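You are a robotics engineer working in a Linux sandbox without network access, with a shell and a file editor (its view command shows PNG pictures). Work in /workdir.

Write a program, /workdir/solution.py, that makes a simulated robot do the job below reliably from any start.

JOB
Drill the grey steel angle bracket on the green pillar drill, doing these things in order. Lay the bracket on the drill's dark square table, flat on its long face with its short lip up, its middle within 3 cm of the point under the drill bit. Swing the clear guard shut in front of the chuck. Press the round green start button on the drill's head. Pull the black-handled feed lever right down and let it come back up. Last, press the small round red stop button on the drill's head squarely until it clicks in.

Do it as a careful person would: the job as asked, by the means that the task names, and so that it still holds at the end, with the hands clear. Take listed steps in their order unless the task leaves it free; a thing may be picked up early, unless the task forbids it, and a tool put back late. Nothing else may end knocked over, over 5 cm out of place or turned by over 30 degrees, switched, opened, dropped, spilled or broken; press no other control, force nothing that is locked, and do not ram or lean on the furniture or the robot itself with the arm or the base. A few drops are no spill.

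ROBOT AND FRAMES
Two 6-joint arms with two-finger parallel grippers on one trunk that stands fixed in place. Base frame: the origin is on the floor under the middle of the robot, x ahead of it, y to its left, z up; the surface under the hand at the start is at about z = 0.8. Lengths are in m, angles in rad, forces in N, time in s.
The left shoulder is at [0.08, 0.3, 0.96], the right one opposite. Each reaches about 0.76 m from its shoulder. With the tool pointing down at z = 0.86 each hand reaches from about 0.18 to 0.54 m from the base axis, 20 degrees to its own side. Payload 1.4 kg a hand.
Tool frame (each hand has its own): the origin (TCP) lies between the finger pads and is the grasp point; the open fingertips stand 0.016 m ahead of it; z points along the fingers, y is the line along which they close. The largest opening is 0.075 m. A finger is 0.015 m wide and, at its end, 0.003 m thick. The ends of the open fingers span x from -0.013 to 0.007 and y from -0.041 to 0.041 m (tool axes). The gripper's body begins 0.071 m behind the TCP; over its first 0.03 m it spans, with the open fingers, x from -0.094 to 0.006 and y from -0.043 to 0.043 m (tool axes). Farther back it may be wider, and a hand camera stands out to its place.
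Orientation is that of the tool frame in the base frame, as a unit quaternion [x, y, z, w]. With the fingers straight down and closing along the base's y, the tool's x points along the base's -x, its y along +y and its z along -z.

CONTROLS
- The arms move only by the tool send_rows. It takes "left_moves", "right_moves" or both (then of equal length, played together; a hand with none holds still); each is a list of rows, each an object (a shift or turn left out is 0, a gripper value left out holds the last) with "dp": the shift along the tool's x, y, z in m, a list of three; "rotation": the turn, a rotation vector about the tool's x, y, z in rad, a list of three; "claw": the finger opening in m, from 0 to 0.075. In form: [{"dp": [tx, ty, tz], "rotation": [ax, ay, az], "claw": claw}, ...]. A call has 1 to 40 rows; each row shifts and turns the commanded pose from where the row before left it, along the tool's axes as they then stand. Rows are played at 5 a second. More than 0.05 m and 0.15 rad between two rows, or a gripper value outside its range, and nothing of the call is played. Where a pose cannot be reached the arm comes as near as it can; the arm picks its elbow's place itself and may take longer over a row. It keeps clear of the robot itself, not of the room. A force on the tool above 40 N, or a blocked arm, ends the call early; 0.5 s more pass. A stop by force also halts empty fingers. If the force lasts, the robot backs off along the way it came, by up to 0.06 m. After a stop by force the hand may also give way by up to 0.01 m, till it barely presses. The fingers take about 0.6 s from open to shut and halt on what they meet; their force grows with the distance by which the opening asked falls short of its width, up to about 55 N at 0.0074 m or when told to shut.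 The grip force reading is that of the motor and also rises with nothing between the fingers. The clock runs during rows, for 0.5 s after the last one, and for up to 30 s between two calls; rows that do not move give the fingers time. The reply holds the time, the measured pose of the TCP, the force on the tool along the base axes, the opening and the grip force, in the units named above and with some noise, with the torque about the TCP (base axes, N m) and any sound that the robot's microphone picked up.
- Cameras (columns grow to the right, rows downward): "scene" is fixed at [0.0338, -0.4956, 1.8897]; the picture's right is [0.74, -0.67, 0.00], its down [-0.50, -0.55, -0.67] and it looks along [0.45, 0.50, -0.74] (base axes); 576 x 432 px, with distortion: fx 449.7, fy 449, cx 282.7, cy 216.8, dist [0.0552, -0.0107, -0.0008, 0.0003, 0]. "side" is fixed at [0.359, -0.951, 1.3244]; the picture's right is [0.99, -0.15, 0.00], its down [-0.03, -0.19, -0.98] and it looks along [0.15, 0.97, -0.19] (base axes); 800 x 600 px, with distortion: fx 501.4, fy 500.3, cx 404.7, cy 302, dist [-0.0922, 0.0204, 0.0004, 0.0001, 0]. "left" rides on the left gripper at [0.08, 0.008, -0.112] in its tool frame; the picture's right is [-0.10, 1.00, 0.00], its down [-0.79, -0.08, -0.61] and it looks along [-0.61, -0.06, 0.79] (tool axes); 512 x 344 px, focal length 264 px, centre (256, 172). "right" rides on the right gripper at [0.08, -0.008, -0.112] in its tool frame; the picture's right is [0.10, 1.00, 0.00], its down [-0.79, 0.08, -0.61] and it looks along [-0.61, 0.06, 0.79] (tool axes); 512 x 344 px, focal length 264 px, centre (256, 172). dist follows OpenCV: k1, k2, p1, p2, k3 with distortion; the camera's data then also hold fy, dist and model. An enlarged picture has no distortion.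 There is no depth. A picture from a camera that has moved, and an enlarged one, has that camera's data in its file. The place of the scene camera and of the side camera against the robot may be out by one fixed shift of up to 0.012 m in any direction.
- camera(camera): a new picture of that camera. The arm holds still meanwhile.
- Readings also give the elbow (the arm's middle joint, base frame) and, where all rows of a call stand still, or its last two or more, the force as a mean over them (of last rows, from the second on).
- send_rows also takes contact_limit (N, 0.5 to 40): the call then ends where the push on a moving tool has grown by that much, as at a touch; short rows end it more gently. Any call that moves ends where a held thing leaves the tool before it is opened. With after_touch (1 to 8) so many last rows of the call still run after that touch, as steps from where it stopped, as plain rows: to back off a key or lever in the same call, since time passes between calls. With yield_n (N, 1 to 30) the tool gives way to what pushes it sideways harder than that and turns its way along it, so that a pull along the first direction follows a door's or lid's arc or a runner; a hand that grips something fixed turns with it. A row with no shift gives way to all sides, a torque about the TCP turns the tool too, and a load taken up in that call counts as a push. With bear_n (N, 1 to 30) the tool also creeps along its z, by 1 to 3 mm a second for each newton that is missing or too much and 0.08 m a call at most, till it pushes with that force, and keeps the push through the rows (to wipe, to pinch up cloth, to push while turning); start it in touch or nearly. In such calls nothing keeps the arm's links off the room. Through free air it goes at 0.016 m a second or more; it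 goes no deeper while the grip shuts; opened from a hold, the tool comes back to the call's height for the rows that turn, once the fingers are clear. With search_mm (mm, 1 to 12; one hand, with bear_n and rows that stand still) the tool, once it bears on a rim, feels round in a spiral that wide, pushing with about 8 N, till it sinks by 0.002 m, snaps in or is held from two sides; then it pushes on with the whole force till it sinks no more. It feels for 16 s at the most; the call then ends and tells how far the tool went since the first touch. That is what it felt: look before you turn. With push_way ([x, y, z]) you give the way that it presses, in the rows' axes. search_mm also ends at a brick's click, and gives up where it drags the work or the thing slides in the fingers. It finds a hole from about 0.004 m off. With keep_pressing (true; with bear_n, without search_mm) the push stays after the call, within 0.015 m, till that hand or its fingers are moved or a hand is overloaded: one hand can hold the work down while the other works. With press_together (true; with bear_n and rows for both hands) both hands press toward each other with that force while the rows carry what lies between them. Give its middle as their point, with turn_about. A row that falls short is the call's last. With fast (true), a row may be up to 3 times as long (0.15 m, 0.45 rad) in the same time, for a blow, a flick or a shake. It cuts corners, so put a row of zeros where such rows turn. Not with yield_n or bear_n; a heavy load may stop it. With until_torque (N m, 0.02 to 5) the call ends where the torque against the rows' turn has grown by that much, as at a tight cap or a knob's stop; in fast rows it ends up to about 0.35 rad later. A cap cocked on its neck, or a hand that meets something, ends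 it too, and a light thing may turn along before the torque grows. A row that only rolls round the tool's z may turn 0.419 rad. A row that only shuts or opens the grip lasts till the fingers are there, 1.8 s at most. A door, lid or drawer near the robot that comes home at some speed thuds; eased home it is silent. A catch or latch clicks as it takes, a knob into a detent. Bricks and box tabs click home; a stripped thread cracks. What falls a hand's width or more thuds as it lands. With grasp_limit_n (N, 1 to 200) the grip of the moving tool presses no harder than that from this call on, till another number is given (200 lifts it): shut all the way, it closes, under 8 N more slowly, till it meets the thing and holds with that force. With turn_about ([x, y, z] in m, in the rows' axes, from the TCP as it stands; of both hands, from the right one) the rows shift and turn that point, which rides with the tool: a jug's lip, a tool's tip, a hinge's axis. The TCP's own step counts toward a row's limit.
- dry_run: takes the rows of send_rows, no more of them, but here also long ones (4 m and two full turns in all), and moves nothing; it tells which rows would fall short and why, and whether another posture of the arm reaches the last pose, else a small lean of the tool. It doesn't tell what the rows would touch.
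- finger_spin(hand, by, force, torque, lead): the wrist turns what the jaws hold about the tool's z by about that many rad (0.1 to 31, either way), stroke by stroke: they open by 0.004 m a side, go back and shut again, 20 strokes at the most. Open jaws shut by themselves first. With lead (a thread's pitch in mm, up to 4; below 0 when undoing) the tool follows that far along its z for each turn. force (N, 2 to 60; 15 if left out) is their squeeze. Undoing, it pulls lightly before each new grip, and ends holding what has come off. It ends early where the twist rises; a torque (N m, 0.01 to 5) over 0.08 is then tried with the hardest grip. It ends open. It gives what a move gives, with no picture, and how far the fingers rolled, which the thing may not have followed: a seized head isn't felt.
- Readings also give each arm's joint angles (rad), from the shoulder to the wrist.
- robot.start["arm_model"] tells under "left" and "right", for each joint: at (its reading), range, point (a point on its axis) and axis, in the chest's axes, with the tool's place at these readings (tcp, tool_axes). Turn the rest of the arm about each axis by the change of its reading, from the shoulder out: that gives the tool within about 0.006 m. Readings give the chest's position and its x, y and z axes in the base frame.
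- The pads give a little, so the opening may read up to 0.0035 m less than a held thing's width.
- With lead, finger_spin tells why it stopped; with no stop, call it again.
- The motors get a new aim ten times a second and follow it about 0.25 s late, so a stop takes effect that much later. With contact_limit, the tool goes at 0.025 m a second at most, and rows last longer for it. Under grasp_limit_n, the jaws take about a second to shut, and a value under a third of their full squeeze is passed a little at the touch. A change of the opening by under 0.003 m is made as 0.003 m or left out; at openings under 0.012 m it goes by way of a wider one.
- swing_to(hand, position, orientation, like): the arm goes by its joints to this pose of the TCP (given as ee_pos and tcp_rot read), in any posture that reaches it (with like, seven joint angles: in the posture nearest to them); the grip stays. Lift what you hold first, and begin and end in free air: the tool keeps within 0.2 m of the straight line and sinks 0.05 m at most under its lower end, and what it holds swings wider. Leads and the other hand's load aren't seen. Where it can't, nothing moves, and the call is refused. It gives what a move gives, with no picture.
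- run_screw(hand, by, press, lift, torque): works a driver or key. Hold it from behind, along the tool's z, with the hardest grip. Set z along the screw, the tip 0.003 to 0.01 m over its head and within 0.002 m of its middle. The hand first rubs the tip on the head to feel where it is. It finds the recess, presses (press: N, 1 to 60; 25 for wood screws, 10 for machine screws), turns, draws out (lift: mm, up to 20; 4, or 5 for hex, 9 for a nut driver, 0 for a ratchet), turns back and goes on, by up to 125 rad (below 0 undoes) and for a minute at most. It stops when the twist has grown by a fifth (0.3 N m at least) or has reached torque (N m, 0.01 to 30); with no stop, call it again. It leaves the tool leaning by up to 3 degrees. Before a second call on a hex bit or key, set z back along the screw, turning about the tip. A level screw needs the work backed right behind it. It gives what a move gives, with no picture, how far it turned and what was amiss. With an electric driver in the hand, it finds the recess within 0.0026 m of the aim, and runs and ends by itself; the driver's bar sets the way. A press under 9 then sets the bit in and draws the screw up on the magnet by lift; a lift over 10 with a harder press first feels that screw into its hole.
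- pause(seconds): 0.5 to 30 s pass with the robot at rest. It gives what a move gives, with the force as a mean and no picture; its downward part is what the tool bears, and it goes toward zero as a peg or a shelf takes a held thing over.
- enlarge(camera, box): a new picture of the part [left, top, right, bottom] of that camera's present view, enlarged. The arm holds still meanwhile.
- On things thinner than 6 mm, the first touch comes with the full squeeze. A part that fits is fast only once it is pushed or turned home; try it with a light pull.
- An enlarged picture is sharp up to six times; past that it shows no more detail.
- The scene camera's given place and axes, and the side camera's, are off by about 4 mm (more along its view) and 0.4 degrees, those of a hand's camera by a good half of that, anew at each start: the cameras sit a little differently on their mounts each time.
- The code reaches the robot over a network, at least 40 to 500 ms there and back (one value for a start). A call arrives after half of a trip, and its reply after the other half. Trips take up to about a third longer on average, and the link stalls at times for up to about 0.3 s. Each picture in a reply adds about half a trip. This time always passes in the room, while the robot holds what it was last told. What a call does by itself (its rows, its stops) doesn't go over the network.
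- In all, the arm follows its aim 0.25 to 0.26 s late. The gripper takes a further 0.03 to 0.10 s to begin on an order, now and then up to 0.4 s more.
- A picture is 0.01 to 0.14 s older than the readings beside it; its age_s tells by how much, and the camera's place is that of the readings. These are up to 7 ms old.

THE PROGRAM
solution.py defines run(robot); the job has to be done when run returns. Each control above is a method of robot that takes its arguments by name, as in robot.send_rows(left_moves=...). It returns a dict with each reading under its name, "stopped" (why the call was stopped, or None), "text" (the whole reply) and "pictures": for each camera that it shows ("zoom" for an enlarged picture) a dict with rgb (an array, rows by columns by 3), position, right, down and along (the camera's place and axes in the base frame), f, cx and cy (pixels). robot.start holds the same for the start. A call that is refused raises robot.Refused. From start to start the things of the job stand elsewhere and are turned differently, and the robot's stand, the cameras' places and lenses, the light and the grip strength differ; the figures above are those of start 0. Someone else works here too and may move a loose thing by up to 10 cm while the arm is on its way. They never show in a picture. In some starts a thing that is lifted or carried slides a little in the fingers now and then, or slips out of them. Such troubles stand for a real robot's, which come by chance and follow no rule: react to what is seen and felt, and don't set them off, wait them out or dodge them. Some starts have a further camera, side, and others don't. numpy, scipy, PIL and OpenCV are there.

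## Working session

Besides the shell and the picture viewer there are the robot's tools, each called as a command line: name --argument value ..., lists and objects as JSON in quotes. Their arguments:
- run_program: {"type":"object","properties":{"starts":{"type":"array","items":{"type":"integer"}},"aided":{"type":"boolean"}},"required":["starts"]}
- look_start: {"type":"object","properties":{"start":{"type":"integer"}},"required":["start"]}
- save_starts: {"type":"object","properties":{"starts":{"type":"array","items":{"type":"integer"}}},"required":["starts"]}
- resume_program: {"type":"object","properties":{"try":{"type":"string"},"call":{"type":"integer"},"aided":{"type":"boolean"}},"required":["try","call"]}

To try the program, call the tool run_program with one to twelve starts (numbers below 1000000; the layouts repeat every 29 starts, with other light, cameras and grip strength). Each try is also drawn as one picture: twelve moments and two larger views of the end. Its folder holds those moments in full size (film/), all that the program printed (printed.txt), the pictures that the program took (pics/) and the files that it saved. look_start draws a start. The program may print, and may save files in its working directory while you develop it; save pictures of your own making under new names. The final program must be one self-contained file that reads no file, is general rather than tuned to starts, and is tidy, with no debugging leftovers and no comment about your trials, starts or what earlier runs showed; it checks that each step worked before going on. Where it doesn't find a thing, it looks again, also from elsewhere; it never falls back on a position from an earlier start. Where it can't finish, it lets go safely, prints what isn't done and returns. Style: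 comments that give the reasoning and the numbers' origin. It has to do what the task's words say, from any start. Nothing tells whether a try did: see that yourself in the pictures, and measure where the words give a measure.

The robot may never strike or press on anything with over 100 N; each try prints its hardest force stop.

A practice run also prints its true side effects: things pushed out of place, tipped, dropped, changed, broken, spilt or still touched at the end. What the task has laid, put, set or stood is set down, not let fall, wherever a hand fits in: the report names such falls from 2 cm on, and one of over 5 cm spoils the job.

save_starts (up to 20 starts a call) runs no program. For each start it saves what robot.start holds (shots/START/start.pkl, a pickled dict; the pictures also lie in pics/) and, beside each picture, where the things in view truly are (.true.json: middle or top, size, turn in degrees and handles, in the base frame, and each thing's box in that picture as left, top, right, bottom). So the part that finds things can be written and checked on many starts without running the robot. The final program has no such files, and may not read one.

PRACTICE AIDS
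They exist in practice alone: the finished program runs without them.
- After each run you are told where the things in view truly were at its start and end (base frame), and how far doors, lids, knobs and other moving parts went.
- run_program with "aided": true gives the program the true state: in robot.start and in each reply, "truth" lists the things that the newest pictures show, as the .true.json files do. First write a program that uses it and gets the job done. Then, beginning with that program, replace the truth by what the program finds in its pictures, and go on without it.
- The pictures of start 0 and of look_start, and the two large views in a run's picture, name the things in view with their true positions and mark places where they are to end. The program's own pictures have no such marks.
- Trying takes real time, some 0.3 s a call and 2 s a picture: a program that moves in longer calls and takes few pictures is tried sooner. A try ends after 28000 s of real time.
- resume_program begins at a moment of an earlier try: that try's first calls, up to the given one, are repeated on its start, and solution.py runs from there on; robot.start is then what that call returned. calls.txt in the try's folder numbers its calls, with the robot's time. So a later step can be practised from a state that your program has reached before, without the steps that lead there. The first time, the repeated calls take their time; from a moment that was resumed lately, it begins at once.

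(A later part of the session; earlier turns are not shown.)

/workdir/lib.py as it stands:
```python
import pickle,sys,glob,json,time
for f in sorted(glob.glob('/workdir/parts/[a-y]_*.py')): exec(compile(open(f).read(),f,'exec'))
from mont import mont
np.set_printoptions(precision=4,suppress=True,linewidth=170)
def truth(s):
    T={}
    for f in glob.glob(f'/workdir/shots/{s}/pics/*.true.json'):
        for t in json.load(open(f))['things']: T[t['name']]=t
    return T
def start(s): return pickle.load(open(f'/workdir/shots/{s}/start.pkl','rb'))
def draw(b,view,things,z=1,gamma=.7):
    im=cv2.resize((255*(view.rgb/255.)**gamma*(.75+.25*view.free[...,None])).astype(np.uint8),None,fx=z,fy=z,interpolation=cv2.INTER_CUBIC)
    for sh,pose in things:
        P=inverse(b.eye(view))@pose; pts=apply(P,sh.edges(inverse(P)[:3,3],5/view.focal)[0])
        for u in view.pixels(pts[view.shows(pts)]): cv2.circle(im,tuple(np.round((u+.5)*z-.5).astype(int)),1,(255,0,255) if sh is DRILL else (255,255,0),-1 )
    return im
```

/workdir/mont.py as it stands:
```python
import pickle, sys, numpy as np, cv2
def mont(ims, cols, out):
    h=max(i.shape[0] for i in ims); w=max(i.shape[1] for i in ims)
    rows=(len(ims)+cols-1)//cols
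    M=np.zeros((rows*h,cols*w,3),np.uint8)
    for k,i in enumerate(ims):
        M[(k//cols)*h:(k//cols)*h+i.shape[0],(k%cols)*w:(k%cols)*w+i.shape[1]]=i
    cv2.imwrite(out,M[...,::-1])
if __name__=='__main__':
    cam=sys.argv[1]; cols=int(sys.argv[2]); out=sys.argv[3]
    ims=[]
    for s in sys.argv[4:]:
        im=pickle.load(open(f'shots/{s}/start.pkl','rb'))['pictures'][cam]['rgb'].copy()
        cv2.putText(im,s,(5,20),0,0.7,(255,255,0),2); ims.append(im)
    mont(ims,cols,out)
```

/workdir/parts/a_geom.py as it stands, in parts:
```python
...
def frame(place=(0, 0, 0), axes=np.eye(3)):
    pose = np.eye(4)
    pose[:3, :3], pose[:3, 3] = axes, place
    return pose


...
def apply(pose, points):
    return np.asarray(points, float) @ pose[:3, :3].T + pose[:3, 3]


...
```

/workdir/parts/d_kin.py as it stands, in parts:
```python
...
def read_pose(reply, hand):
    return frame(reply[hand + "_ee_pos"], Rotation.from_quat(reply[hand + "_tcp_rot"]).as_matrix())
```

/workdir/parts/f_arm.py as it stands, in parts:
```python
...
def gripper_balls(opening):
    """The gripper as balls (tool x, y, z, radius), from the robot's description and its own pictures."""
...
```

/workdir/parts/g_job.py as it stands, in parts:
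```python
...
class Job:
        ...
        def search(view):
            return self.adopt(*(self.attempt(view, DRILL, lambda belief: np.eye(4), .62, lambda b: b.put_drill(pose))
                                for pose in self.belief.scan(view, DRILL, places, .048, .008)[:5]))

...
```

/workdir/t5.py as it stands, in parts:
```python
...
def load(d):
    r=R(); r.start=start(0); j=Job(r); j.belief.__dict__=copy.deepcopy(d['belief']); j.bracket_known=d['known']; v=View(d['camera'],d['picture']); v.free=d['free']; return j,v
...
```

run_program --starts '[51018,70055,70028,70099,70094,70034,70056,70054,70097,70063]' --aided true

```text
start 51018: the program ran to its end; ended at 258 s after 158 calls; force stops 0; side effects: none; picture: runs/065_start51018/film.png
truly, at the start (base frame, m): engine bracket middle [0.499, -0.345, 0.815], turned 90.0 degrees; drill table top [0.65, -0.05, 0.92], turned -90.0 degrees; chuck guard middle [0.633, 0.067, 1.076], turned to 90.0 degrees (shut 0.0, open 100.0); pillar drill start button middle [0.576, -0.022, 1.25], slid to -0.0 (shut 0.0, open 0.004); drill feed lever middle [0.591, -0.139, 1.305], turned to -0.0 degrees (shut 0.0, open 100.0); pillar drill stop button middle [0.576, -0.078, 1.25], slid to -0.0 (shut 0.0, open 0.004); wire wheel start button middle [0.581, -0.66, 0.86], slid to -0.0 (shut 0.0, open 0.004); wire wheel stop button middle [0.581, -0.715, 0.86], slid to -0.0 (shut 0.0, open 0.004); pressed parts bin middle [0.67, 0.52, 0.84], turned -90.0 degrees
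truly, at the end (base frame, m): engine bracket middle [0.645, -0.049, 0.935], turned 89.0 degrees; drill table top [0.65, -0.05, 0.92], turned -90.0 degrees; chuck guard middle [0.614, -0.036, 1.076], turned to 0.0 degrees (shut 0.0, open 100.0); pillar drill start button middle [0.576, -0.022, 1.25], slid to -0.0 (shut 0.0, open 0.004); drill feed lever middle [0.591, -0.139, 1.305], turned to -0.0 degrees (shut 0.0, open 100.0); pillar drill stop button middle [0.576, -0.078, 1.25], slid to -0.0 (shut 0.0, open 0.004); wire wheel start button middle [0.581, -0.66, 0.86], slid to -0.0 (shut 0.0, open 0.004)
truly, parts that move: chuck guard turns from 0 (shut) to 100 (open) degrees: 90 at the start, 0 to 90 on the way, 0 at the end; pillar drill start button slides from 0 (shut) to 4 (open) mm: -0 at the start, -0 to 4 on the way, -0 at the end; drill feed lever turns from 0 (shut) to 100 (open) degrees: -0 at the start, -0 to 80.1 on the way, -0 at the end; pillar drill stop button slides from 0 (shut) to 4 (open) mm: -0 at the start, -0 to 4 on the way, -0 at the end; wire wheel start button slides from 0 (shut) to 4 (open) mm: -0 at the start, -0 to -0 on the way, -0 at the end; wire wheel stop button slides from 0 (shut) to 4 (open) mm: -0 at the start, -0 to -0 on the way, -0 at the end; drill chuck turns from 0 (shut) to 360 (open) degrees: 0 at the start, -4.6 to 309194 on the way, 309194 at the end; drill quill slides from 0 (shut) to 80 (open) mm: -0 at the start, -0 to 64.1 on the way, -0 at the end
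The bracket is drilled and the drill is stopped.
calls 159 t 257.9 cpu 20

start 70055: the program ran to its end; ended at 265 s after 177 calls; force stops 0; side effects: none; picture: runs/065_start70055/film.png
truly, at the start (base frame, m): engine bracket middle [0.659, -0.322, 0.815], turned 90.0 degrees; drill table top [0.65, -0.05, 0.92], turned -90.0 degrees; chuck guard middle [0.633, 0.067, 1.076], turned to 90.0 degrees (shut 0.0, open 100.0); pillar drill start button middle [0.576, -0.022, 1.25], slid to -0.0 (shut 0.0, open 0.004); drill feed lever middle [0.591, -0.139, 1.305], turned to -0.0 degrees (shut 0.0, open 100.0); pillar drill stop button middle [0.576, -0.078, 1.25], slid to -0.0 (shut 0.0, open 0.004); hand tools drawer middle [0.603, -0.25, 0.659], slid to 0.0 (shut 0.0, open 0.359); pressed parts bin middle [0.67, 0.52, 0.84], turned -90.0 degrees; drill chuck middle [0.65, -0.05, 1.069], turned to 0.0 degrees (shut 0.0, open 360.0); wire wheel start button middle [0.581, -0.66, 0.86], slid to -0.0 (shut 0.0, open 0.004); drill quill middle [0.65, -0.05, 1.143], slid to -0.0 (shut 0.0, open 0.08)
truly, at the end (base frame, m): engine bracket middle [0.645, -0.046, 0.935], turned 91.0 degrees; drill table top [0.65, -0.05, 0.92], turned -90.0 degrees; chuck guard middle [0.614, -0.036, 1.076], turned to -0.0 degrees (shut 0.0, open 100.0); pillar drill start button middle [0.576, -0.022, 1.25], slid to -0.0 (shut 0.0, open 0.004); drill feed lever middle [0.591, -0.139, 1.305], turned to -0.0 degrees (shut 0.0, open 100.0); pillar drill stop button middle [0.576, -0.078, 1.25], slid to -0.0 (shut 0.0, open 0.004); wire wheel start button middle [0.581, -0.66, 0.86], slid to -0.0 (shut 0.0, open 0.004)
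truly, parts that move: chuck guard turns from 0 (shut) to 100 (open) degrees: 90 at the start, -0 to 90 on the way, -0 at the end; pillar drill start button slides from 0 (shut) to 4 (open) mm: -0 at the start, -0 to 4 on the way, -0 at the end; drill feed lever turns from 0 (shut) to 100 (open) degrees: -0 at the start, -0 to 80 on the way, -0 at the end; pillar drill stop button slides from 0 (shut) to 4 (open) mm: -0 at the start, -0 to 4 on the way, -0 at the end; hand tools drawer slides from 0 (shut) to 359 (open) mm: 0 at the start, 0 to 0 on the way, 0 at the end; drill chuck turns from 0 (shut) to 360 (open) degrees: 0 at the start, 0 to 287090 on the way, 287090 at the end; wire wheel start button slides from 0 (shut) to 4 (open) mm: -0 at the start, -0 to -0 on the way, -0 at the end; drill quill slides from 0 (shut) to 80 (open) mm: -0 at the start, -0 to 64 on the way, -0 at the end
The bracket is drilled and the drill is stopped.
calls 178 t 265.0 cpu 20

start 70028: the program ran to its end; ended at 531 s after 267 calls; force stops 0; side effects: none; picture: runs/065_start70028/film.png
truly, at the start (base frame, m): engine bracket middle [0.748, -0.179, 0.815], turned 90.0 degrees; drill table top [0.65, 0.05, 0.92], turned -90.0 degrees; chuck guard middle [0.633, 0.167, 1.076], turned to 90.0 degrees (shut 0.0, open 100.0); pillar drill start button middle [0.576, 0.078, 1.25], slid to -0.0 (shut 0.0, open 0.004); drill feed lever middle [0.591, -0.039, 1.305], turned to -0.0 degrees (shut 0.0, open 100.0); pillar drill stop button middle [0.576, 0.022, 1.25], slid to -0.0 (shut 0.0, open 0.004); hand tools drawer middle [0.603, -0.15, 0.659], slid to 0.0 (shut 0.0, open 0.359); drill chuck middle [0.65, 0.05, 1.069], turned to 0.0 degrees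 (shut 0.0, open 360.0); pressed parts bin middle [0.67, 0.62, 0.84], turned -90.0 degrees; drill quill middle [0.65, 0.05, 1.143], slid to -0.0 (shut 0.0, open 0.08)
truly, at the end (base frame, m): engine bracket middle [0.638, 0.053, 0.935], turned 91.0 degrees; drill table top [0.65, 0.05, 0.92], turned -90.0 degrees; chuck guard middle [0.614, 0.064, 1.076], turned to -0.0 degrees (shut 0.0, open 100.0); pillar drill start button middle [0.576, 0.078, 1.25], slid to -0.0 (shut 0.0, open 0.004); drill feed lever middle [0.591, -0.039, 1.305], turned to -0.0 degrees (shut 0.0, open 100.0); pillar drill stop button middle [0.576, 0.022, 1.25], slid to -0.0 (shut 0.0, open 0.004); wire wheel start button middle [0.581, -0.56, 0.86], slid to -0.0 (shut 0.0, open 0.004); wire wheel stop button middle [0.581, -0.615, 0.86], slid to -0.0 (shut 0.0, open 0.004)
truly, parts that move: chuck guard turns from 0 (shut) to 100 (open) degrees: 90 at the start, -0 to 90 on the way, -0 at the end; pillar drill start button slides from 0 (shut) to 4 (open) mm: -0 at the start, -0 to 4 on the way, -0 at the end; drill feed lever turns from 0 (shut) to 100 (open) degrees: -0 at the start, -0 to 80.1 on the way, -0 at the end; pillar drill stop button slides from 0 (shut) to 4 (open) mm: -0 at the start, -0 to 4 on the way, -0 at the end; hand tools drawer slides from 0 (shut) to 359 (open) mm: 0 at the start, 0 to 0 on the way, 0 at the end; drill chuck turns from 0 (shut) to 360 (open) degrees: 0 at the start, 0 to 435014 on the way, 435014 at the end; drill quill slides from 0 (shut) to 80 (open) mm: -0 at the start, -0 to 64.1 on the way, -0 at the end; wire wheel start button slides from 0 (shut) to 4 (open) mm: -0 at the start, -0 to -0 on the way, -0 at the end
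The bracket is drilled and the drill is stopped.
calls 268 t 530.4 cpu 29

start 70099: the program ran to its end; ended at 308 s after 178 calls; force stops 0; side effects: none; picture: runs/065_start70099/film.png
truly, at the start (base frame, m): engine bracket middle [0.569, -0.295, 0.815], turned 90.0 degrees; drill table top [0.65, -0.05, 0.92], turned -90.0 degrees; chuck guard middle [0.633, 0.067, 1.076], turned to 90.0 degrees (shut 0.0, open 100.0); pillar drill start button middle [0.576, -0.022, 1.25], slid to -0.0 (shut 0.0, open 0.004); drill feed lever middle [0.591, -0.139, 1.305], turned to -0.0 degrees (shut 0.0, open 100.0); pillar drill stop button middle [0.576, -0.078, 1.25], slid to -0.0 (shut 0.0, open 0.004); wire wheel start button middle [0.581, -0.66, 0.86], slid to -0.0 (shut 0.0, open 0.004); wire wheel stop button middle [0.581, -0.715, 0.86], slid to -0.0 (shut 0.0, open 0.004); pressed parts bin middle [0.67, 0.52, 0.84], turned -90.0 degrees; eccentric shaft middle [0.474, -0.97, 0.842], turned 90.0 degrees
truly, at the end (base frame, m): engine bracket middle [0.642, -0.047, 0.935], turned 90.0 degrees; drill table top [0.65, -0.05, 0.92], turned -90.0 degrees; chuck guard middle [0.614, -0.036, 1.076], turned to -0.0 degrees (shut 0.0, open 100.0); pillar drill start button middle [0.576, -0.022, 1.25], slid to -0.0 (shut 0.0, open 0.004); drill feed lever middle [0.591, -0.139, 1.305], turned to -0.0 degrees (shut 0.0, open 100.0); pillar drill stop button middle [0.576, -0.078, 1.25], slid to -0.0 (shut 0.0, open 0.004); wire wheel start button middle [0.581, -0.66, 0.86], slid to -0.0 (shut 0.0, open 0.004)
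truly, parts that move: chuck guard turns from 0 (shut) to 100 (open) degrees: 90 at the start, -0 to 90 on the way, -0 at the end; pillar drill start button slides from 0 (shut) to 4 (open) mm: -0 at the start, -0 to 4 on the way, -0 at the end; drill feed lever turns from 0 (shut) to 100 (open) degrees: -0 at the start, -0 to 80.1 on the way, -0 at the end; pillar drill stop button slides from 0 (shut) to 4 (open) mm: -0 at the start, -0 to 4 on the way, -0 at the end; wire wheel start button slides from 0 (shut) to 4 (open) mm: -0 at the start, -0 to -0 on the way, -0 at the end; wire wheel stop button slides from 0 (shut) to 4 (open) mm: -0 at the start, -0 to -0 on the way, -0 at the end; drill chuck turns from 0 (shut) to 360 (open) degrees: 0 at the start, 0 to 359869 on the way, 359869 at the end; drill quill slides from 0 (shut) to 80 (open) mm: -0 at the start, -0 to 64.1 on the way, -0 at the end
The bracket is drilled and the drill is stopped.
calls 179 t 308.3 cpu 18

start 70094: the program ran to its end; ended at 407 s after 197 calls; force stops 0; side effects: none; picture: runs/065_start70094/film.png
truly, at the start (base frame, m): engine bracket middle [0.671, -0.176, 0.815], turned 90.0 degrees; drill table top [0.7, 0.0, 0.92], turned -90.0 degrees; chuck guard middle [0.683, 0.117, 1.076], turned to 90.0 degrees (shut 0.0, open 100.0); pillar drill start button middle [0.626, 0.028, 1.25], slid to -0.0 (shut 0.0, open 0.004); drill feed lever middle [0.641, -0.089, 1.305], turned to -0.0 degrees (shut 0.0, open 100.0); pillar drill stop button middle [0.626, -0.028, 1.25], slid to -0.0 (shut 0.0, open 0.004); hand tools drawer middle [0.653, -0.2, 0.659], slid to 0.0 (shut 0.0, open 0.359); pressed parts bin middle [0.72, 0.57, 0.84], turned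 -90.0 degrees
truly, at the end (base frame, m): engine bracket middle [0.694, 0.003, 0.935], turned 90.0 degrees; drill table top [0.7, 0.0, 0.92], turned -90.0 degrees; chuck guard middle [0.664, 0.014, 1.076], turned to 0.0 degrees (shut 0.0, open 100.0); pillar drill start button middle [0.626, 0.028, 1.25], slid to -0.0 (shut 0.0, open 0.004); drill feed lever middle [0.641, -0.089, 1.305], turned to -0.0 degrees (shut 0.0, open 100.0); pillar drill stop button middle [0.626, -0.028, 1.25], slid to -0.0 (shut 0.0, open 0.004); wire wheel start button middle [0.631, -0.61, 0.86], slid to -0.0 (shut 0.0, open 0.004)
truly, parts that move: chuck guard turns from 0 (shut) to 100 (open) degrees: 90 at the start, 0 to 90 on the way, 0 at the end; pillar drill start button slides from 0 (shut) to 4 (open) mm: -0 at the start, -0 to 4 on the way, -0 at the end; drill feed lever turns from 0 (shut) to 100 (open) degrees: -0 at the start, -0 to 80.1 on the way, -0 at the end; pillar drill stop button slides from 0 (shut) to 4 (open) mm: -0 at the start, -0 to 4 on the way, -0 at the end; hand tools drawer slides from 0 (shut) to 359 (open) mm: 0 at the start, 0 to 0 on the way, 0 at the end; drill chuck turns from 0 (shut) to 360 (open) degrees: 0 at the start, 0 to 410599 on the way, 410599 at the end; drill quill slides from 0 (shut) to 80 (open) mm: -0 at the start, -0 to 64.1 on the way, -0 at the end; wire wheel start button slides from 0 (shut) to 4 (open) mm: -0 at the start, -0 to -0 on the way, -0 at the end
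The bracket is drilled and the drill is stopped.
calls 198 t 406.5 cpu 23

start 70034: the program ran to its end; ended at 561 s after 299 calls; force stops 0; side effects: none; picture: runs/065_start70034/film.png
truly, at the start (base frame, m): engine bracket middle [0.712, 0.03, 0.815], turned 90.0 degrees; drill table top [0.6, 0.2, 0.92], turned -90.0 degrees; chuck guard middle [0.583, 0.317, 1.076], turned to 90.0 degrees (shut 0.0, open 100.0); pillar drill start button middle [0.526, 0.228, 1.25], slid to -0.0 (shut 0.0, open 0.004); drill feed lever middle [0.541, 0.111, 1.305], turned to -0.0 degrees (shut 0.0, open 100.0); pillar drill stop button middle [0.526, 0.172, 1.25], slid to -0.0 (shut 0.0, open 0.004); wire wheel stop button middle [0.531, -0.465, 0.86], slid to -0.0 (shut 0.0, open 0.004); drill chuck middle [0.6, 0.2, 1.069], turned to 0.0 degrees (shut 0.0, open 360.0); wire brush wheel middle [0.62, -0.58, 0.96], turned to 0.0 degrees (shut 0.0, open 360.0); drill quill middle [0.6, 0.2, 1.143], slid to -0.0 (shut 0.0, open 0.08); hand tools drawer middle [0.553, 0.0, 0.659], slid to 0.0 (shut 0.0, open 0.359)
truly, at the end (base frame, m): engine bracket middle [0.592, 0.199, 0.935], turned 89.0 degrees; drill table top [0.6, 0.2, 0.92], turned -90.0 degrees; chuck guard middle [0.564, 0.214, 1.076], turned to 0.0 degrees (shut 0.0, open 100.0); pillar drill start button middle [0.526, 0.228, 1.25], slid to -0.0 (shut 0.0, open 0.004); drill feed lever middle [0.541, 0.111, 1.305], turned to -0.0 degrees (shut 0.0, open 100.0); pillar drill stop button middle [0.526, 0.172, 1.25], slid to -0.0 (shut 0.0, open 0.004); wire wheel start button middle [0.531, -0.41, 0.86], slid to -0.0 (shut 0.0, open 0.004); wire wheel stop button middle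 [0.531, -0.465, 0.86], slid to -0.0 (shut 0.0, open 0.004); drill chuck middle [0.6, 0.2, 1.069], turned to 390149.9 degrees (shut 0.0, open 360.0); drill quill middle [0.6, 0.2, 1.143], slid to -0.0 (shut 0.0, open 0.08); wire brush wheel middle [0.62, -0.58, 0.96], turned to 0.0 degrees (shut 0.0, open 360.0)
truly, parts that move: chuck guard turns from 0 (shut) to 100 (open) degrees: 90 at the start, 0 to 90 on the way, 0 at the end; pillar drill start button slides from 0 (shut) to 4 (open) mm: -0 at the start, -0 to 4 on the way, -0 at the end; drill feed lever turns from 0 (shut) to 100 (open) degrees: -0 at the start, -0 to 80.1 on the way, -0 at the end; pillar drill stop button slides from 0 (shut) to 4 (open) mm: -0 at the start, -0 to 4 on the way, -0 at the end; wire wheel stop button slides from 0 (shut) to 4 (open) mm: -0 at the start, -0 to -0 on the way, -0 at the end; drill chuck turns from 0 (shut) to 360 (open) degrees: 0 at the start, 0 to 390150 on the way, 390150 at the end; wire brush wheel turns from 0 (shut) to 360 (open) degrees: 0 at the start, 0 to 0 on the way, 0 at the end; drill quill slides from 0 (shut) to 80 (open) mm: -0 at the start, -0 to 64 on the way, -0 at the end
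The bracket is drilled and the drill is stopped.
calls 300 t 560.7 cpu 39

start 70056: the program ran to its end; ended at 259 s after 150 calls; force stops 0; side effects: none; picture: runs/065_start70056/film.png
truly, at the start (base frame, m): engine bracket middle [0.481, -0.184, 0.815], turned 90.0 degrees; drill table top [0.7, 0.0, 0.92], turned -90.0 degrees; chuck guard middle [0.683, 0.117, 1.076], turned to 90.0 degrees (shut 0.0, open 100.0); pillar drill start button middle [0.626, 0.028, 1.25], slid to -0.0 (shut 0.0, open 0.004); drill feed lever middle [0.641, -0.089, 1.305], turned to -0.0 degrees (shut 0.0, open 100.0); pillar drill stop button middle [0.626, -0.028, 1.25], slid to -0.0 (shut 0.0, open 0.004); hand tools drawer middle [0.653, -0.2, 0.659], slid to 0.0 (shut 0.0, open 0.359); pressed parts bin middle [0.72, 0.57, 0.84], turned -90.0 degrees
truly, at the end (base frame, m): engine bracket middle [0.692, 0.001, 0.935], turned 90.0 degrees; drill table top [0.7, 0.0, 0.92], turned -90.0 degrees; chuck guard middle [0.664, 0.014, 1.076], turned to 0.0 degrees (shut 0.0, open 100.0); pillar drill start button middle [0.626, 0.028, 1.25], slid to -0.0 (shut 0.0, open 0.004); drill feed lever middle [0.641, -0.089, 1.305], turned to -0.0 degrees (shut 0.0, open 100.0); pillar drill stop button middle [0.626, -0.028, 1.25], slid to -0.0 (shut 0.0, open 0.004); wire wheel start button middle [0.631, -0.61, 0.86], slid to -0.0 (shut 0.0, open 0.004)
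truly, parts that move: chuck guard turns from 0 (shut) to 100 (open) degrees: 90 at the start, 0 to 90 on the way, 0 at the end; pillar drill start button slides from 0 (shut) to 4 (open) mm: -0 at the start, -0 to 4 on the way, -0 at the end; drill feed lever turns from 0 (shut) to 100 (open) degrees: -0 at the start, -0 to 80.1 on the way, -0 at the end; pillar drill stop button slides from 0 (shut) to 4 (open) mm: -0 at the start, -0 to 4 on the way, -0 at the end; hand tools drawer slides from 0 (shut) to 359 (open) mm: 0 at the start, 0 to 0 on the way, 0 at the end; drill chuck turns from 0 (shut) to 360 (open) degrees: 0 at the start, 0 to 334403 on the way, 334403 at the end; wire wheel start button slides from 0 (shut) to 4 (open) mm: -0 at the start, -0 to -0 on the way, -0 at the end; drill quill slides from 0 (shut) to 80 (open) mm: -0 at the start, -0 to 64.1 on the way, -0 at the end
The bracket is drilled and the drill is stopped.
calls 151 t 259.1 cpu 20

start 70054: the program ran to its end; ended at 315 s after 189 calls; force stops 0; side effects: none; picture: runs/065_start70054/film.png
truly, at the start (base frame, m): engine bracket middle [0.64, -0.236, 0.815], turned 90.0 degrees; drill table top [0.7, 0.0, 0.92], turned -90.0 degrees; chuck guard middle [0.683, 0.117, 1.076], turned to 90.0 degrees (shut 0.0, open 100.0); pillar drill start button middle [0.626, 0.028, 1.25], slid to -0.0 (shut 0.0, open 0.004); drill feed lever middle [0.641, -0.089, 1.305], turned to -0.0 degrees (shut 0.0, open 100.0); pillar drill stop button middle [0.626, -0.028, 1.25], slid to -0.0 (shut 0.0, open 0.004); hand tools drawer middle [0.653, -0.2, 0.659], slid to 0.0 (shut 0.0, open 0.359); wire wheel start button middle [0.631, -0.61, 0.86], slid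 to -0.0 (shut 0.0, open 0.004); pressed parts bin middle [0.72, 0.57, 0.84], turned -90.0 degrees; wire wheel stop button middle [0.631, -0.665, 0.86], slid to -0.0 (shut 0.0, open 0.004)
truly, at the end (base frame, m): engine bracket middle [0.69, 0.002, 0.935], turned 90.0 degrees; drill table top [0.7, 0.0, 0.92], turned -90.0 degrees; chuck guard middle [0.664, 0.014, 1.076], turned to -0.0 degrees (shut 0.0, open 100.0); pillar drill start button middle [0.626, 0.028, 1.25], slid to -0.0 (shut 0.0, open 0.004); drill feed lever middle [0.641, -0.089, 1.305], turned to -0.0 degrees (shut 0.0, open 100.0); pillar drill stop button middle [0.626, -0.028, 1.25], slid to -0.0 (shut 0.0, open 0.004); wire wheel start button middle [0.631, -0.61, 0.86], slid to -0.0 (shut 0.0, open 0.004)
truly, parts that move: chuck guard turns from 0 (shut) to 100 (open) degrees: 90 at the start, -0 to 90 on the way, -0 at the end; pillar drill start button slides from 0 (shut) to 4 (open) mm: -0 at the start, -0 to 4 on the way, -0 at the end; drill feed lever turns from 0 (shut) to 100 (open) degrees: -0 at the start, -0 to 80 on the way, -0 at the end; pillar drill stop button slides from 0 (shut) to 4 (open) mm: -0 at the start, -0 to 4 on the way, -0 at the end; hand tools drawer slides from 0 (shut) to 359 (open) mm: 0 at the start, 0 to 0 on the way, 0 at the end; wire wheel start button slides from 0 (shut) to 4 (open) mm: -0 at the start, -0 to -0 on the way, -0 at the end; wire wheel stop button slides from 0 (shut) to 4 (open) mm: -0 at the start, -0 to -0 on the way, -0 at the end; drill chuck turns from 0 (shut) to 360 (open) degrees: 0 at the start, 0 to 321690 on the way, 321690 at the end
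The bracket is drilled and the drill is stopped.
calls 190 t 315.2 cpu 24

start 70097: the program ran to its end; ended at 374 s after 180 calls; force stops 0; side effects: none; picture: runs/065_start70097/film.png
truly, at the start (base frame, m): engine bracket middle [0.654, -0.258, 0.815], turned 90.0 degrees; drill table top [0.65, 0.05, 0.92], turned -90.0 degrees; chuck guard middle [0.633, 0.167, 1.076], turned to 90.0 degrees (shut 0.0, open 100.0); pillar drill start button middle [0.576, 0.078, 1.25], slid to -0.0 (shut 0.0, open 0.004); drill feed lever middle [0.591, -0.039, 1.305], turned to -0.0 degrees (shut 0.0, open 100.0); pillar drill stop button middle [0.576, 0.022, 1.25], slid to -0.0 (shut 0.0, open 0.004); wire wheel start button middle [0.581, -0.56, 0.86], slid to -0.0 (shut 0.0, open 0.004); hand tools drawer middle [0.603, -0.15, 0.659], slid to 0.0 (shut 0.0, open 0.359); drill chuck middle [0.65, 0.05, 1.069], turned to 0.0 degrees (shut 0.0, open 360.0); pressed parts bin middle [0.67, 0.62, 0.84], turned -90.0 degrees; drill quill middle [0.65, 0.05, 1.143], slid to -0.0 (shut 0.0, open 0.08)
truly, at the end (base frame, m): engine bracket middle [0.641, 0.05, 0.935], turned 89.0 degrees; drill table top [0.65, 0.05, 0.92], turned -90.0 degrees; chuck guard middle [0.614, 0.064, 1.076], turned to -0.0 degrees (shut 0.0, open 100.0); pillar drill start button middle [0.576, 0.078, 1.25], slid to -0.0 (shut 0.0, open 0.004); drill feed lever middle [0.591, -0.039, 1.305], turned to -0.0 degrees (shut 0.0, open 100.0); pillar drill stop button middle [0.576, 0.022, 1.25], slid to -0.0 (shut 0.0, open 0.004); wire wheel start button middle [0.581, -0.56, 0.86], slid to -0.0 (shut 0.0, open 0.004)
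truly, parts that move: chuck guard turns from 0 (shut) to 100 (open) degrees: 90 at the start, -0 to 90 on the way, -0 at the end; pillar drill start button slides from 0 (shut) to 4 (open) mm: -0 at the start, -0 to 4 on the way, -0 at the end; drill feed lever turns from 0 (shut) to 100 (open) degrees: -0 at the start, -0 to 80.1 on the way, -0 at the end; pillar drill stop button slides from 0 (shut) to 4 (open) mm: -0 at the start, -0 to 4 on the way, -0 at the end; wire wheel start button slides from 0 (shut) to 4 (open) mm: -0 at the start, -0 to -0 on the way, -0 at the end; hand tools drawer slides from 0 (shut) to 359 (open) mm: 0 at the start, 0 to 0 on the way, 0 at the end; drill chuck turns from 0 (shut) to 360 (open) degrees: 0 at the start, 0 to 412938 on the way, 412938 at the end; drill quill slides from 0 (shut) to 80 (open) mm: -0 at the start, -0 to 64 on the way, -0 at the end
The bracket is drilled and the drill is stopped.
calls 181 t 373.7 cpu 24

start 70063: the program ran to its end; ended at 497 s after 302 calls; force stops 0; side effects: none; picture: runs/065_start70063/film.png
truly, at the start (base frame, m): engine bracket middle [0.712, 0.03, 0.815], turned 90.0 degrees; drill table top [0.6, 0.2, 0.92], turned -90.0 degrees; chuck guard middle [0.583, 0.317, 1.076], turned to 90.0 degrees (shut 0.0, open 100.0); pillar drill start button middle [0.526, 0.228, 1.25], slid to -0.0 (shut 0.0, open 0.004); drill feed lever middle [0.541, 0.111, 1.305], turned to -0.0 degrees (shut 0.0, open 100.0); pillar drill stop button middle [0.526, 0.172, 1.25], slid to -0.0 (shut 0.0, open 0.004); wire wheel stop button middle [0.531, -0.465, 0.86], slid to -0.0 (shut 0.0, open 0.004); drill chuck middle [0.6, 0.2, 1.069], turned to 0.0 degrees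 (shut 0.0, open 360.0); wire brush wheel middle [0.62, -0.58, 0.96], turned to 0.0 degrees (shut 0.0, open 360.0); drill quill middle [0.6, 0.2, 1.143], slid to -0.0 (shut 0.0, open 0.08); hand tools drawer middle [0.553, 0.0, 0.659], slid to 0.0 (shut 0.0, open 0.359)
truly, at the end (base frame, m): engine bracket middle [0.59, 0.199, 0.935], turned 90.0 degrees; drill table top [0.6, 0.2, 0.92], turned -90.0 degrees; chuck guard middle [0.564, 0.214, 1.076], turned to 0.0 degrees (shut 0.0, open 100.0); pillar drill start button middle [0.526, 0.228, 1.25], slid to -0.0 (shut 0.0, open 0.004); drill feed lever middle [0.541, 0.111, 1.305], turned to -0.0 degrees (shut 0.0, open 100.0); pillar drill stop button middle [0.526, 0.172, 1.25], slid to -0.0 (shut 0.0, open 0.004); wire wheel start button middle [0.531, -0.41, 0.86], slid to -0.0 (shut 0.0, open 0.004); wire wheel stop button middle [0.531, -0.465, 0.86], slid to -0.0 (shut 0.0, open 0.004); drill chuck middle [0.6, 0.2, 1.069], turned to 347092.3 degrees (shut 0.0, open 360.0); drill quill middle [0.6, 0.2, 1.143], slid to -0.0 (shut 0.0, open 0.08); wire brush wheel middle [0.62, -0.58, 0.96], turned to 0.0 degrees (shut 0.0, open 360.0)
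truly, parts that move: chuck guard turns from 0 (shut) to 100 (open) degrees: 90 at the start, 0 to 90 on the way, 0 at the end; pillar drill start button slides from 0 (shut) to 4 (open) mm: -0 at the start, -0 to 4 on the way, -0 at the end; drill feed lever turns from 0 (shut) to 100 (open) degrees: -0 at the start, -0 to 80 on the way, -0 at the end; pillar drill stop button slides from 0 (shut) to 4 (open) mm: -0 at the start, -0 to 4 on the way, -0 at the end; wire wheel stop button slides from 0 (shut) to 4 (open) mm: -0 at the start, -0 to -0 on the way, -0 at the end; drill chuck turns from 0 (shut) to 360 (open) degrees: 0 at the start, 0 to 347092 on the way, 347092 at the end; wire brush wheel turns from 0 (shut) to 360 (open) degrees: 0 at the start, 0 to 0 on the way, 0 at the end; drill quill slides from 0 (shut) to 80 (open) mm: -0 at the start, -0 to 64 on the way, -0 at the end
The bracket is drilled and the drill is stopped.
calls 303 t 496.7 cpu 35
```

```bash
cd /workdir && sort -k3 t29.txt | head -5; echo; sort -k5 -n t29.txt | tail -3; echo; awk '{print $7; print $9}' t29.txt | sort -n | head -8 | tr '\n' ' '; wc -l t29.txt; for r in runs/065_*; do echo "$(basename $r) gauge: $(grep -o 'q0\.[0-9]*' $r/dev.txt | sort | head -4 | tr '\n' ' ') spot: $(grep -o 'spot [A-Za-z]* \[[0-9.]*' $r/dev.txt | sed 's/spot //' | sort | head -4 | tr '\n' ' ') place: $(grep -o 'place \[[0-9.]*' $r/dev.txt | sed 's/place //'| sort | head -2 | tr '\n' ' ') $(grep -c '   ! ' $r/dev.txt)"; done; python3 - <<'EOF'
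import pickle,numpy as np
log=pickle.load(open('runs/065_start51018/calls.pkl','rb'))
last=0
for i,(n,k,o) in enumerate(log):
    c=[t['now'] for t in (o.get('truth') or []) if t['name']=='drill chuck']
    if c and c[0]!=last and abs(c[0])<100: print(i,n,list(k),o.get('time'),c,o.get('right_ee_pos'),o.get('left_ee_pos')); last=c[0]
EOF
cut -c1-200 runs/065_start51018/dev.txt | sed -n 1,45p
```

```text
70067 scene q0.78 err 5 r 1.00 l 0.95
70010 scene q0.78 err 7 r 1.00 l 0.97
70001 scene q0.79 err 13 r 1.00 l 1.00
70030 scene q0.79 err 4 r 1.00 l 0.99
70003 scene q0.80 err 5 r 1.00 l 0.94

70014 scene q0.84 err 16 r 1.00 l 0.97
70024 scene q0.83 err 16 r 0.96 l 0.99
70061 scene q0.85 err 27 r 1.00 l 0.90

0.90 0.90 0.92 0.93 0.93 0.93 0.93 0.93 100 t29.txt
065_start51018 gauge: q0.56 q0.63 q0.65 q0.67  spot: True [0.81 True [0.84 True [0.88 True [0.98  place: [0.91  3
065_start70028 gauge: q0.59 q0.64 q0.66 q0.68  spot: True [0.85 True [0.92 True [0.93 True [0.94  place: [0.9 [0.95  3
065_start70034 gauge: q0.65 q0.78 q0.78 q0.80  spot: False [0.74 True [0.85 True [0.91 True [0.91  place: [0.93 [0.93  3
065_start70054 gauge: q0.75 q0.77 q0.80 q0.80  spot: True [0.81 True [0.91 True [0.99 True [1.0  place: [0.92 [0.96  3
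065_start70055 gauge: q0.71 q0.81 q0.81 q0.82  spot: True [0.88 True [0.98 True [1.0 True [1.0  place: [0.92 [0.95  3
065_start70056 gauge: q0.60 q0.68 q0.72 q0.72  spot: True [0.82 True [0.83 True [0.86 True [0.93  place: [0.89  3
065_start70063 gauge: q0.72 q0.75 q0.78 q0.79  spot: True [0.81 True [0.88 True [0.92 True [0.96  place: [0.92 [0.97  3
065_start70094 gauge: q0.71 q0.74 q0.77 q0.84  spot: False [0.51 True [0.95 True [0.98 True [0.98  place: [0.98 [0.99  3
065_start70097 gauge: q0.69 q0.70 q0.75 q0.75  spot: True [0.84 True [0.96 True [1.0 True [1.0  place: [0.89 [0.98  3
065_start70099 gauge: q0.70 q0.75 q0.76 q0.79  spot: True [0.89 True [0.98 True [1.0 True [1.0  place: [0.93 [0.98  3
34 send_rows ['right_moves'] 68.4 [-4.1] [0.6441, -0.0053, 0.9661] [0.3301, 0.4205, 1.0991]
36 send_rows ['right_moves'] 70.5 [-4.2] [0.6436, -0.0058, 0.9614] [0.3301, 0.4205, 1.0991]
38 send_rows ['right_moves'] 72.8 [-4.5] [0.6438, -0.0063, 0.9565] [0.3301, 0.4205, 1.0991]
43 send_rows ['right_moves'] 79.4 [-4.6] [0.6423, -0.0059, 0.9557] [0.3301, 0.4205, 1.0992]
44 send_rows ['right_moves', 'grasp_limit_n'] 80.6 [-3.2] [0.6382, 0.0037, 0.9555] [0.3301, 0.4205, 1.0992]
#6 t16 find_bracket 
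#6 t16 finish 
   gauge #7 scene q0.94 [0. 0. 0.] [0. 0. 0.]
   spot True [0.81, 0.81, 0.8] (-0.150 -0.296 -0.120 y0) true (-0.151 -0.295 -0.120 y0 t0)
   gauge #9 right q0.97 [ 1.7  2.1 -1.9] [-1. -4.  3.]
   gauge #11 right q0.79 [ 0.  -0.6  0.3] [-1. -4. -2.]
   spot True [0.84, 0.82, 0.7] (-0.188 -0.368 -0.119 y9) true (-0.189 -0.372 -0.120 y10 t0)
   gauge #13 right q0.88 [-0.4 -0.  -0.1] [ 0.  2. -2.]
   spot True [0.88, 0.77] (-0.194 -0.373 -0.119 y10) true (-0.189 -0.372 -0.120 y10 t0)
#13 t32 carry ('right', 0, 66, 0) (-0.010 0.000 0.000 y0)
   place [0.91] (-0.193 -0.373 -0.119 y10) true (-0.189 -0.372 -0.120 y10 t0) corner [-35.1  41.5  51.6] elb 2.77
   gauge #28 right q0.82 [ 0.2  0.4 -1. ] [ 3.  2. -5.]
   grip [1.0] (-0.065 0.004 0.063 y1) [-0.1 -3.5  0.6] moved [ 0.3 -2.5  0.8] [2. 1. 2.] true (-0.060 0.003 0.060 y0 t1)
   creep r #37 [ 0.4  2.  -2.6] [-0.2  0.   0.1] trim [-0.6  0.6  0.7  2.2  0.2  0.3]
#37 t72 set_down 
   creep r #41 [-0.4  0.3  3. ] [-0.  -0.3  0.1] trim [-0.9  1.3  0.3  3.9  0.5  0.7]
#45 t83 find_bracket 
   gauge #47 right q0.85 [ 0.3 -0.1  0. ] [-3. -0.  2.]
   spot True [0.98, 0.8] (-0.007 0.001 0.001 y-2) true (-0.005 0.001 0.000 y-1 t0)
#47 t85 shut_guard 
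   gauge #50 left q0.94 [-0.2  0.5 -0.9] [ 3.  0. -2.]
   gauge #53 left q0.87 [0.3 0.1 0.2] [ 0. -3. -1.]
   guard False 90 true 90.0
   ! 66 ['heard: click']
   gauge #70 left q0.81 [-0.4 -0.  -0.2] [ 1.  2. -0.]
   guard True 0 true 0.0
#70 t128 find_bracket 
   gauge #73 right q0.80 [ 0.2 -0.1  0.2] [-2. -2. -1.]
   spot True [1.0, 0.91] (-0.006 0.001 0.001 y-1) true (-0.005 0.001 0.000 y-1 t0)
#73 t139 switch 
   gauge #76 right q0.67 [ 0.  -0.1  0. ] [ 1.  2. -5.]
   panel right False
   gauge #79 right q0.76 [-0.1 -0.  -0.2] [-0.  1.  0.]
   ! 83 ['heard: click']
      push r [3. 0. 0.] [-0.3 -2.2 -3.6] [ 0.2  0.4 -0.6] F [-8.8, -3.5, -5.7]
      push r [5. 0. 0.] [-0.1 -2.4 -3.7] [ 0.3  0.5 -0.7] F [-9.6, -2.0, -3.4]
   gauge #89 right q0.65 [-0.1  0.   0. ] [ 0.  1. -1.]
   panel right True
#89 t161 pull_lever 
   gauge #92 right q0.63 [-0.1 -0.1  0.1] [-1. -0. -0.]
   lever up True -0.0
   gauge #94 right q0.56 [-0.1 -0.1 -0. ] [-1.  0. -2.]
    lev 4/4:2 8/7:2 11/11:3 15/15:3 20/19:4 24/24:4 28/28:4 32/32:4 36/35:5 39/38:5 43/43:6 48/48:6 52/51:6 56/56:7 60/60:7 65/65:7 71/71:7 75/75:7 79/79:7 80/80:8 80/80:9 81/80:11 71/71:1 62/62:1 55/
   gauge #138 right q0.68 [ 0.1  0.  -0.2] [ 1. -2.  0.]
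   lever up True -0.0
```

```bash
cd /workdir && python3 - <<'EOF'
from lib import *
for f in sorted(glob.glob('runs/0[3-9]*/calls.pkl')):
    try: log=pickle.load(open(f,'rb'))
    except Exception: continue
    c=[(i,t['now']) for i,(n,k,o) in enumerate(log) for t in (o.get('truth') or []) if t['name']=='drill chuck' and abs(t['now'])>.05]
    if c and abs(c[0][1])<50 and len(c)>3 and abs(c[3][1])<50: print(f,c[:4])
log=pickle.load(open('runs/065_start51018/calls.pkl','rb'))
for i in range(28,46):
    n,k,o=log[i]
    T={t['name']:t for t in o.get('truth') or []}
    if 'right_ee_pos' not in o: continue
    P=frame(-np.array([.65,-.05,.92]))@read_pose(o,'right')
    b=gripper_balls(o['right_gripper_width']); c=apply(P,b[:,:3]); m=(c[:,2]>.115)
    d=np.hypot(c[m,0],c[m,1])-b[m,3]-.0195; j=d.argmin()
    print(i,n,P[:3,3].round(3),'%.3f'%d[j],b[m][j].round(3),c[m][j].round(3),T.get('drill chuck',{}).get('now'),T.get('engine bracket',{}).get('centre'),o['right_force'])
EOF
for r in runs/0[4-6]*/dev.txt; do grep -h "carry" $r | grep -- "(-0.010 0.000\|(-0.008 0.000\|(-0.007" | sed 's/.*carry //; s/) (.*/)/'; done | sort | uniq -c | sort -rn | head
```

```text
runs/049_start2907/calls.pkl [(37, 0.7), (38, 0.7), (39, 0.7), (40, 0.7)]
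runs/065_start51018/calls.pkl [(34, -4.1), (35, -4.1), (36, -4.2), (37, -4.2)]
29 send_rows [-0.054  0.047  0.104] 0.044 [-0.017 -0.004 -0.001  0.002] [-0.049  0.042  0.121] 0.0 [0.6, -0.044, 1.003] [-2.3, -2.5, -1.5]
30 send_rows [-0.044  0.044  0.082] 0.041 [-0.029 -0.004 -0.017  0.002] [-0.049  0.038  0.115] 0.0 [0.61, -0.048, 0.982] [-7.7, -4.7, -3.0]
31 send_rows [-0.036  0.044  0.068] 0.037 [-0.088 -0.037 -0.066  0.008] [-0.064  0.001  0.173] 0.0 [0.617, -0.049, 0.968] [-5.3, -3.9, -2.9]
32 send_rows [-0.026  0.044  0.062] 0.026 [-0.088 -0.037 -0.066  0.008] [-0.054  0.002  0.166] 0.0 [0.626, -0.048, 0.962] [-6.6, -3.1, -3.0]
33 send_rows [-0.019  0.041  0.051] 0.017 [-0.088 -0.037 -0.066  0.008] [-0.044 -0.001  0.156] 0.0 [0.634, -0.051, 0.951] [-8.9, -5.8, -2.2]
34 send_rows [-0.006  0.045  0.046] 0.004 [-0.088 -0.037 -0.066  0.008] [-0.031  0.002  0.151] -4.1 [0.646, -0.047, 0.946] [-7.2, -4.1, -3.1]
35 send_rows [-0.006  0.045  0.046] 0.004 [-0.088 -0.037 -0.066  0.008] [-0.031  0.002  0.151] -4.1 [0.647, -0.047, 0.945] [1.4, 1.5, 0.1]
36 send_rows [-0.006  0.044  0.041] 0.004 [-0.088 -0.037 -0.066  0.008] [-0.031  0.002  0.146] -4.2 [0.646, -0.048, 0.94] [-3.7, -1.9, -4.0]
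37 send_rows [-0.006  0.044  0.041] 0.004 [-0.088 -0.037 -0.066  0.008] [-0.031  0.002  0.146] -4.2 [0.646, -0.048, 0.94] [0.7, 1.8, -2.3]
38 send_rows [-0.006  0.044  0.036] 0.004 [-0.088 -0.037 -0.066  0.008] [-0.032  0.001  0.141] -4.5 [0.646, -0.048, 0.936] [3.4, 3.9, -0.1]
39 send_rows [-0.006  0.043  0.036] 0.005 [-0.088 -0.037 -0.066  0.008] [-0.033  0.     0.141] -4.5 [0.647, -0.049, 0.936] [5.2, 5.2, 0.8]
40 send_rows [-0.006  0.043  0.036] 0.005 [-0.088 -0.037 -0.066  0.008] [-0.032 -0.     0.14 ] -4.5 [0.646, -0.049, 0.936] [0.0, 2.2, -1.7]
41 send_rows [-0.007  0.042  0.036] 0.005 [-0.088 -0.037 -0.066  0.008] [-0.033  0.     0.141] -4.5 [0.645, -0.049, 0.936] [-4.1, -0.2, -2.2]
42 send_rows [-0.007  0.043  0.034] 0.005 [-0.088 -0.037 -0.066  0.008] [-0.032  0.     0.139] -4.5 [0.645, -0.049, 0.936] [-7.1, -1.3, 1.4]
43 send_rows [-0.008  0.044  0.036] 0.005 [-0.088 -0.037 -0.066  0.008] [-0.033  0.002  0.141] -4.6 [0.645, -0.049, 0.936] [-6.0, -3.2, -0.7]
44 send_rows [-0.012  0.054  0.035] 0.009 [-0.088 -0.037 -0.066  0.008] [-0.035  0.011  0.141] -3.2 [0.645, -0.049, 0.935] [-3.3, -0.2, -0.7]
45 send_rows [-0.058  0.053  0.069] 0.054 [-0.088 -0.037 -0.066  0.008] [-0.081  0.01   0.174] -3.2 [0.645, -0.049, 0.935] [5.4, 3.6, -0.3]
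     16 ('left', 0, 74, 0)
     13 ('right', 0, 74, 0)
      6 ('right', 0, 74)
      5 ('left', 0, 74)
      2 ('left', 0, 82, 0)
      1 ('right', 180, 74)
      1 ('right', 0, 74, 0.015)
      1 ('right', 0, 66, 0)
      1 ('right', 0, 66)
      1 ('left', 0, 82)
```

```bash
cd /workdir && grep -h "   guard " runs/0[4-6]*/dev.txt | sort | uniq -c | sort -rn; cat t2.py; grep -h "lever up" runs/0[4-6]*/dev.txt | sort | uniq -c
```

```text
     32    guard True 0 true 0.0
     31    guard True 90 true 90.0
     14    guard True 0 true -0.0
      8    guard True 88 true 90.0
      6    guard False 90 true 90.0
      1    guard True 100 true 100.0
from lib import *
import lib
class R: pass
def job(s):
    r=R(); r.start=start(s); j=Job(r); T=truth(s); D=np.array(T['drill table']['top']); j.belief.put_drill(frame(D-j.belief.state[:3])); j.known_holds={}
    B=T.get('engine bracket') or truth(s+29)['engine bracket']; return j,flat(*(np.array(B['centre'])-D-[0,0,.015]).round(4),B['yaw']-90)
def P(T): return ('(%.3f %.3f %d)'%(*T[:2,3],round(yaw_of(T)))).replace('0.','.')
def sim(a):
    s,d=a; j,B=job(s); B=shifted(B,(d[0],d[1],0))@flat(0,0,0,d[2]); t0=time.time(); o=P(B); n=0
    for k in range(9):
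        e,w,t=j.plan_carry(B)
        if w and (e>.5 or B[2,3]>BENCH_Z+.001):
            o+=' %s%d/%d %.1f'%(w[0][0],w[1],w[2],e)+'BTG'[int(t[2,3]==0)+any(t is g for g in GOALS)]; B=t
            if any(t is g for g in GOALS): break
        else:
            try: m,sl,h,ps=j.plan_slide(B)
            except Trouble: o+=' FAIL'; break
            if m==j.drag:
                n+=1; way=(sl[-1]-sl[0])[:3,3]; a=(np.degrees(np.arctan2(way[1],way[0]))+90-yaw_of(B)+180)%360-180; c=frame(OUTER_HOLE)
                o+=' DRAG%s e%.2f %dcm'%(h[0],j.belief.joints_for(h,hooked(B,ps))[2],len(sl)-1); B=sl[-1]@c@flat(0,0,0,a*(1-np.exp(-length(way)/.1)))@inverse(c); o+=P(B); continue
            n+=1; B=sl[-1]; o+=' PUSH%s e%.2f %d,%d %dcm p%d r%d %s'%(h[0],j.belief.joints_for(h,ps[0])[2],*(apply(inverse(sl[0])@ps[0],TIP)[:2]*1000),len(sl)-1,np.degrees(np.arccos(-ps[0][2,2])).round(),np.degrees(np.arctan2(ps[0][2,1],-ps[0][2,0])).round(),P(B))
    else: o+=' STUCK'
    return s,n,o,time.time()-t0
if __name__=='__main__':
    import multiprocessing as mp
    for s,n,o,t in mp.Pool().map(sim,[(s,(0,0,0)) for s in range(29)]):
        if n or "FAIL" in o: print(s,o,'%.0fs'%t)
     93    lever up True -0.0
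```

```bash
cd /workdir && python3 - <<'EOF'
import glob,re,pickle,cv2,numpy as np
ims=[]
for f in sorted(glob.glob('runs/0[4-6]*/dev.txt')):
    L=open(f).read().split('\n')
    for i,l in enumerate(L):
        if 'guard False' in l:
            n=int(re.search(r'#(\d+)',L[i-1]).group(1)); print(f,L[i-1])
            o=pickle.load(open(f.replace('dev.txt','calls.pkl'),'rb'))[n][2]
            p=list(o['pictures'].values())[0]; print(p['position'],p['along'])
            ims.append(np.ascontiguousarray(p['rgb'][::-1,::-1,::-1]))
cv2.imwrite('v/g.png',np.vstack([np.hstack(ims[:3]),np.hstack(ims[3:6])]))
EOF
```

```text
runs/047_start2924/dev.txt    gauge #66 left q0.79 [0.4 0.1 0.3] [ 0. -2. -1.]
[0.3053 0.1059 1.0868] [ 0.9263 -0.2162  0.3087]
runs/052_start271853/dev.txt    gauge #73 left q0.90 [ 0.1 -0.   0.2] [ 0. -3. -2.]
[0.3081 0.0763 1.0879] [ 0.9013 -0.3141  0.2984]
runs/052_start34414/dev.txt    gauge #67 left q0.90 [ 0.3 -0.   0.3] [-0. -3. -2.]
[0.3106 0.0757 1.0884] [ 0.9068 -0.3093  0.2865]
runs/065_start51018/dev.txt    gauge #53 left q0.87 [0.3 0.1 0.2] [ 0. -3. -1.]
[0.3109 0.0731 1.0875] [ 0.9022 -0.3127  0.2969]
runs/065_start70055/dev.txt    gauge #71 left q0.85 [0.4 0.  0.2] [-0. -2. -2.]
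[0.3116 0.0745 1.0868] [ 0.9094 -0.2956  0.2924]
runs/065_start70099/dev.txt    gauge #70 left q0.82 [0.4 0.1 0.4] [ 0. -3. -1.]
[0.3104 0.0722 1.0871] [ 0.9031 -0.2996  0.3078]
```

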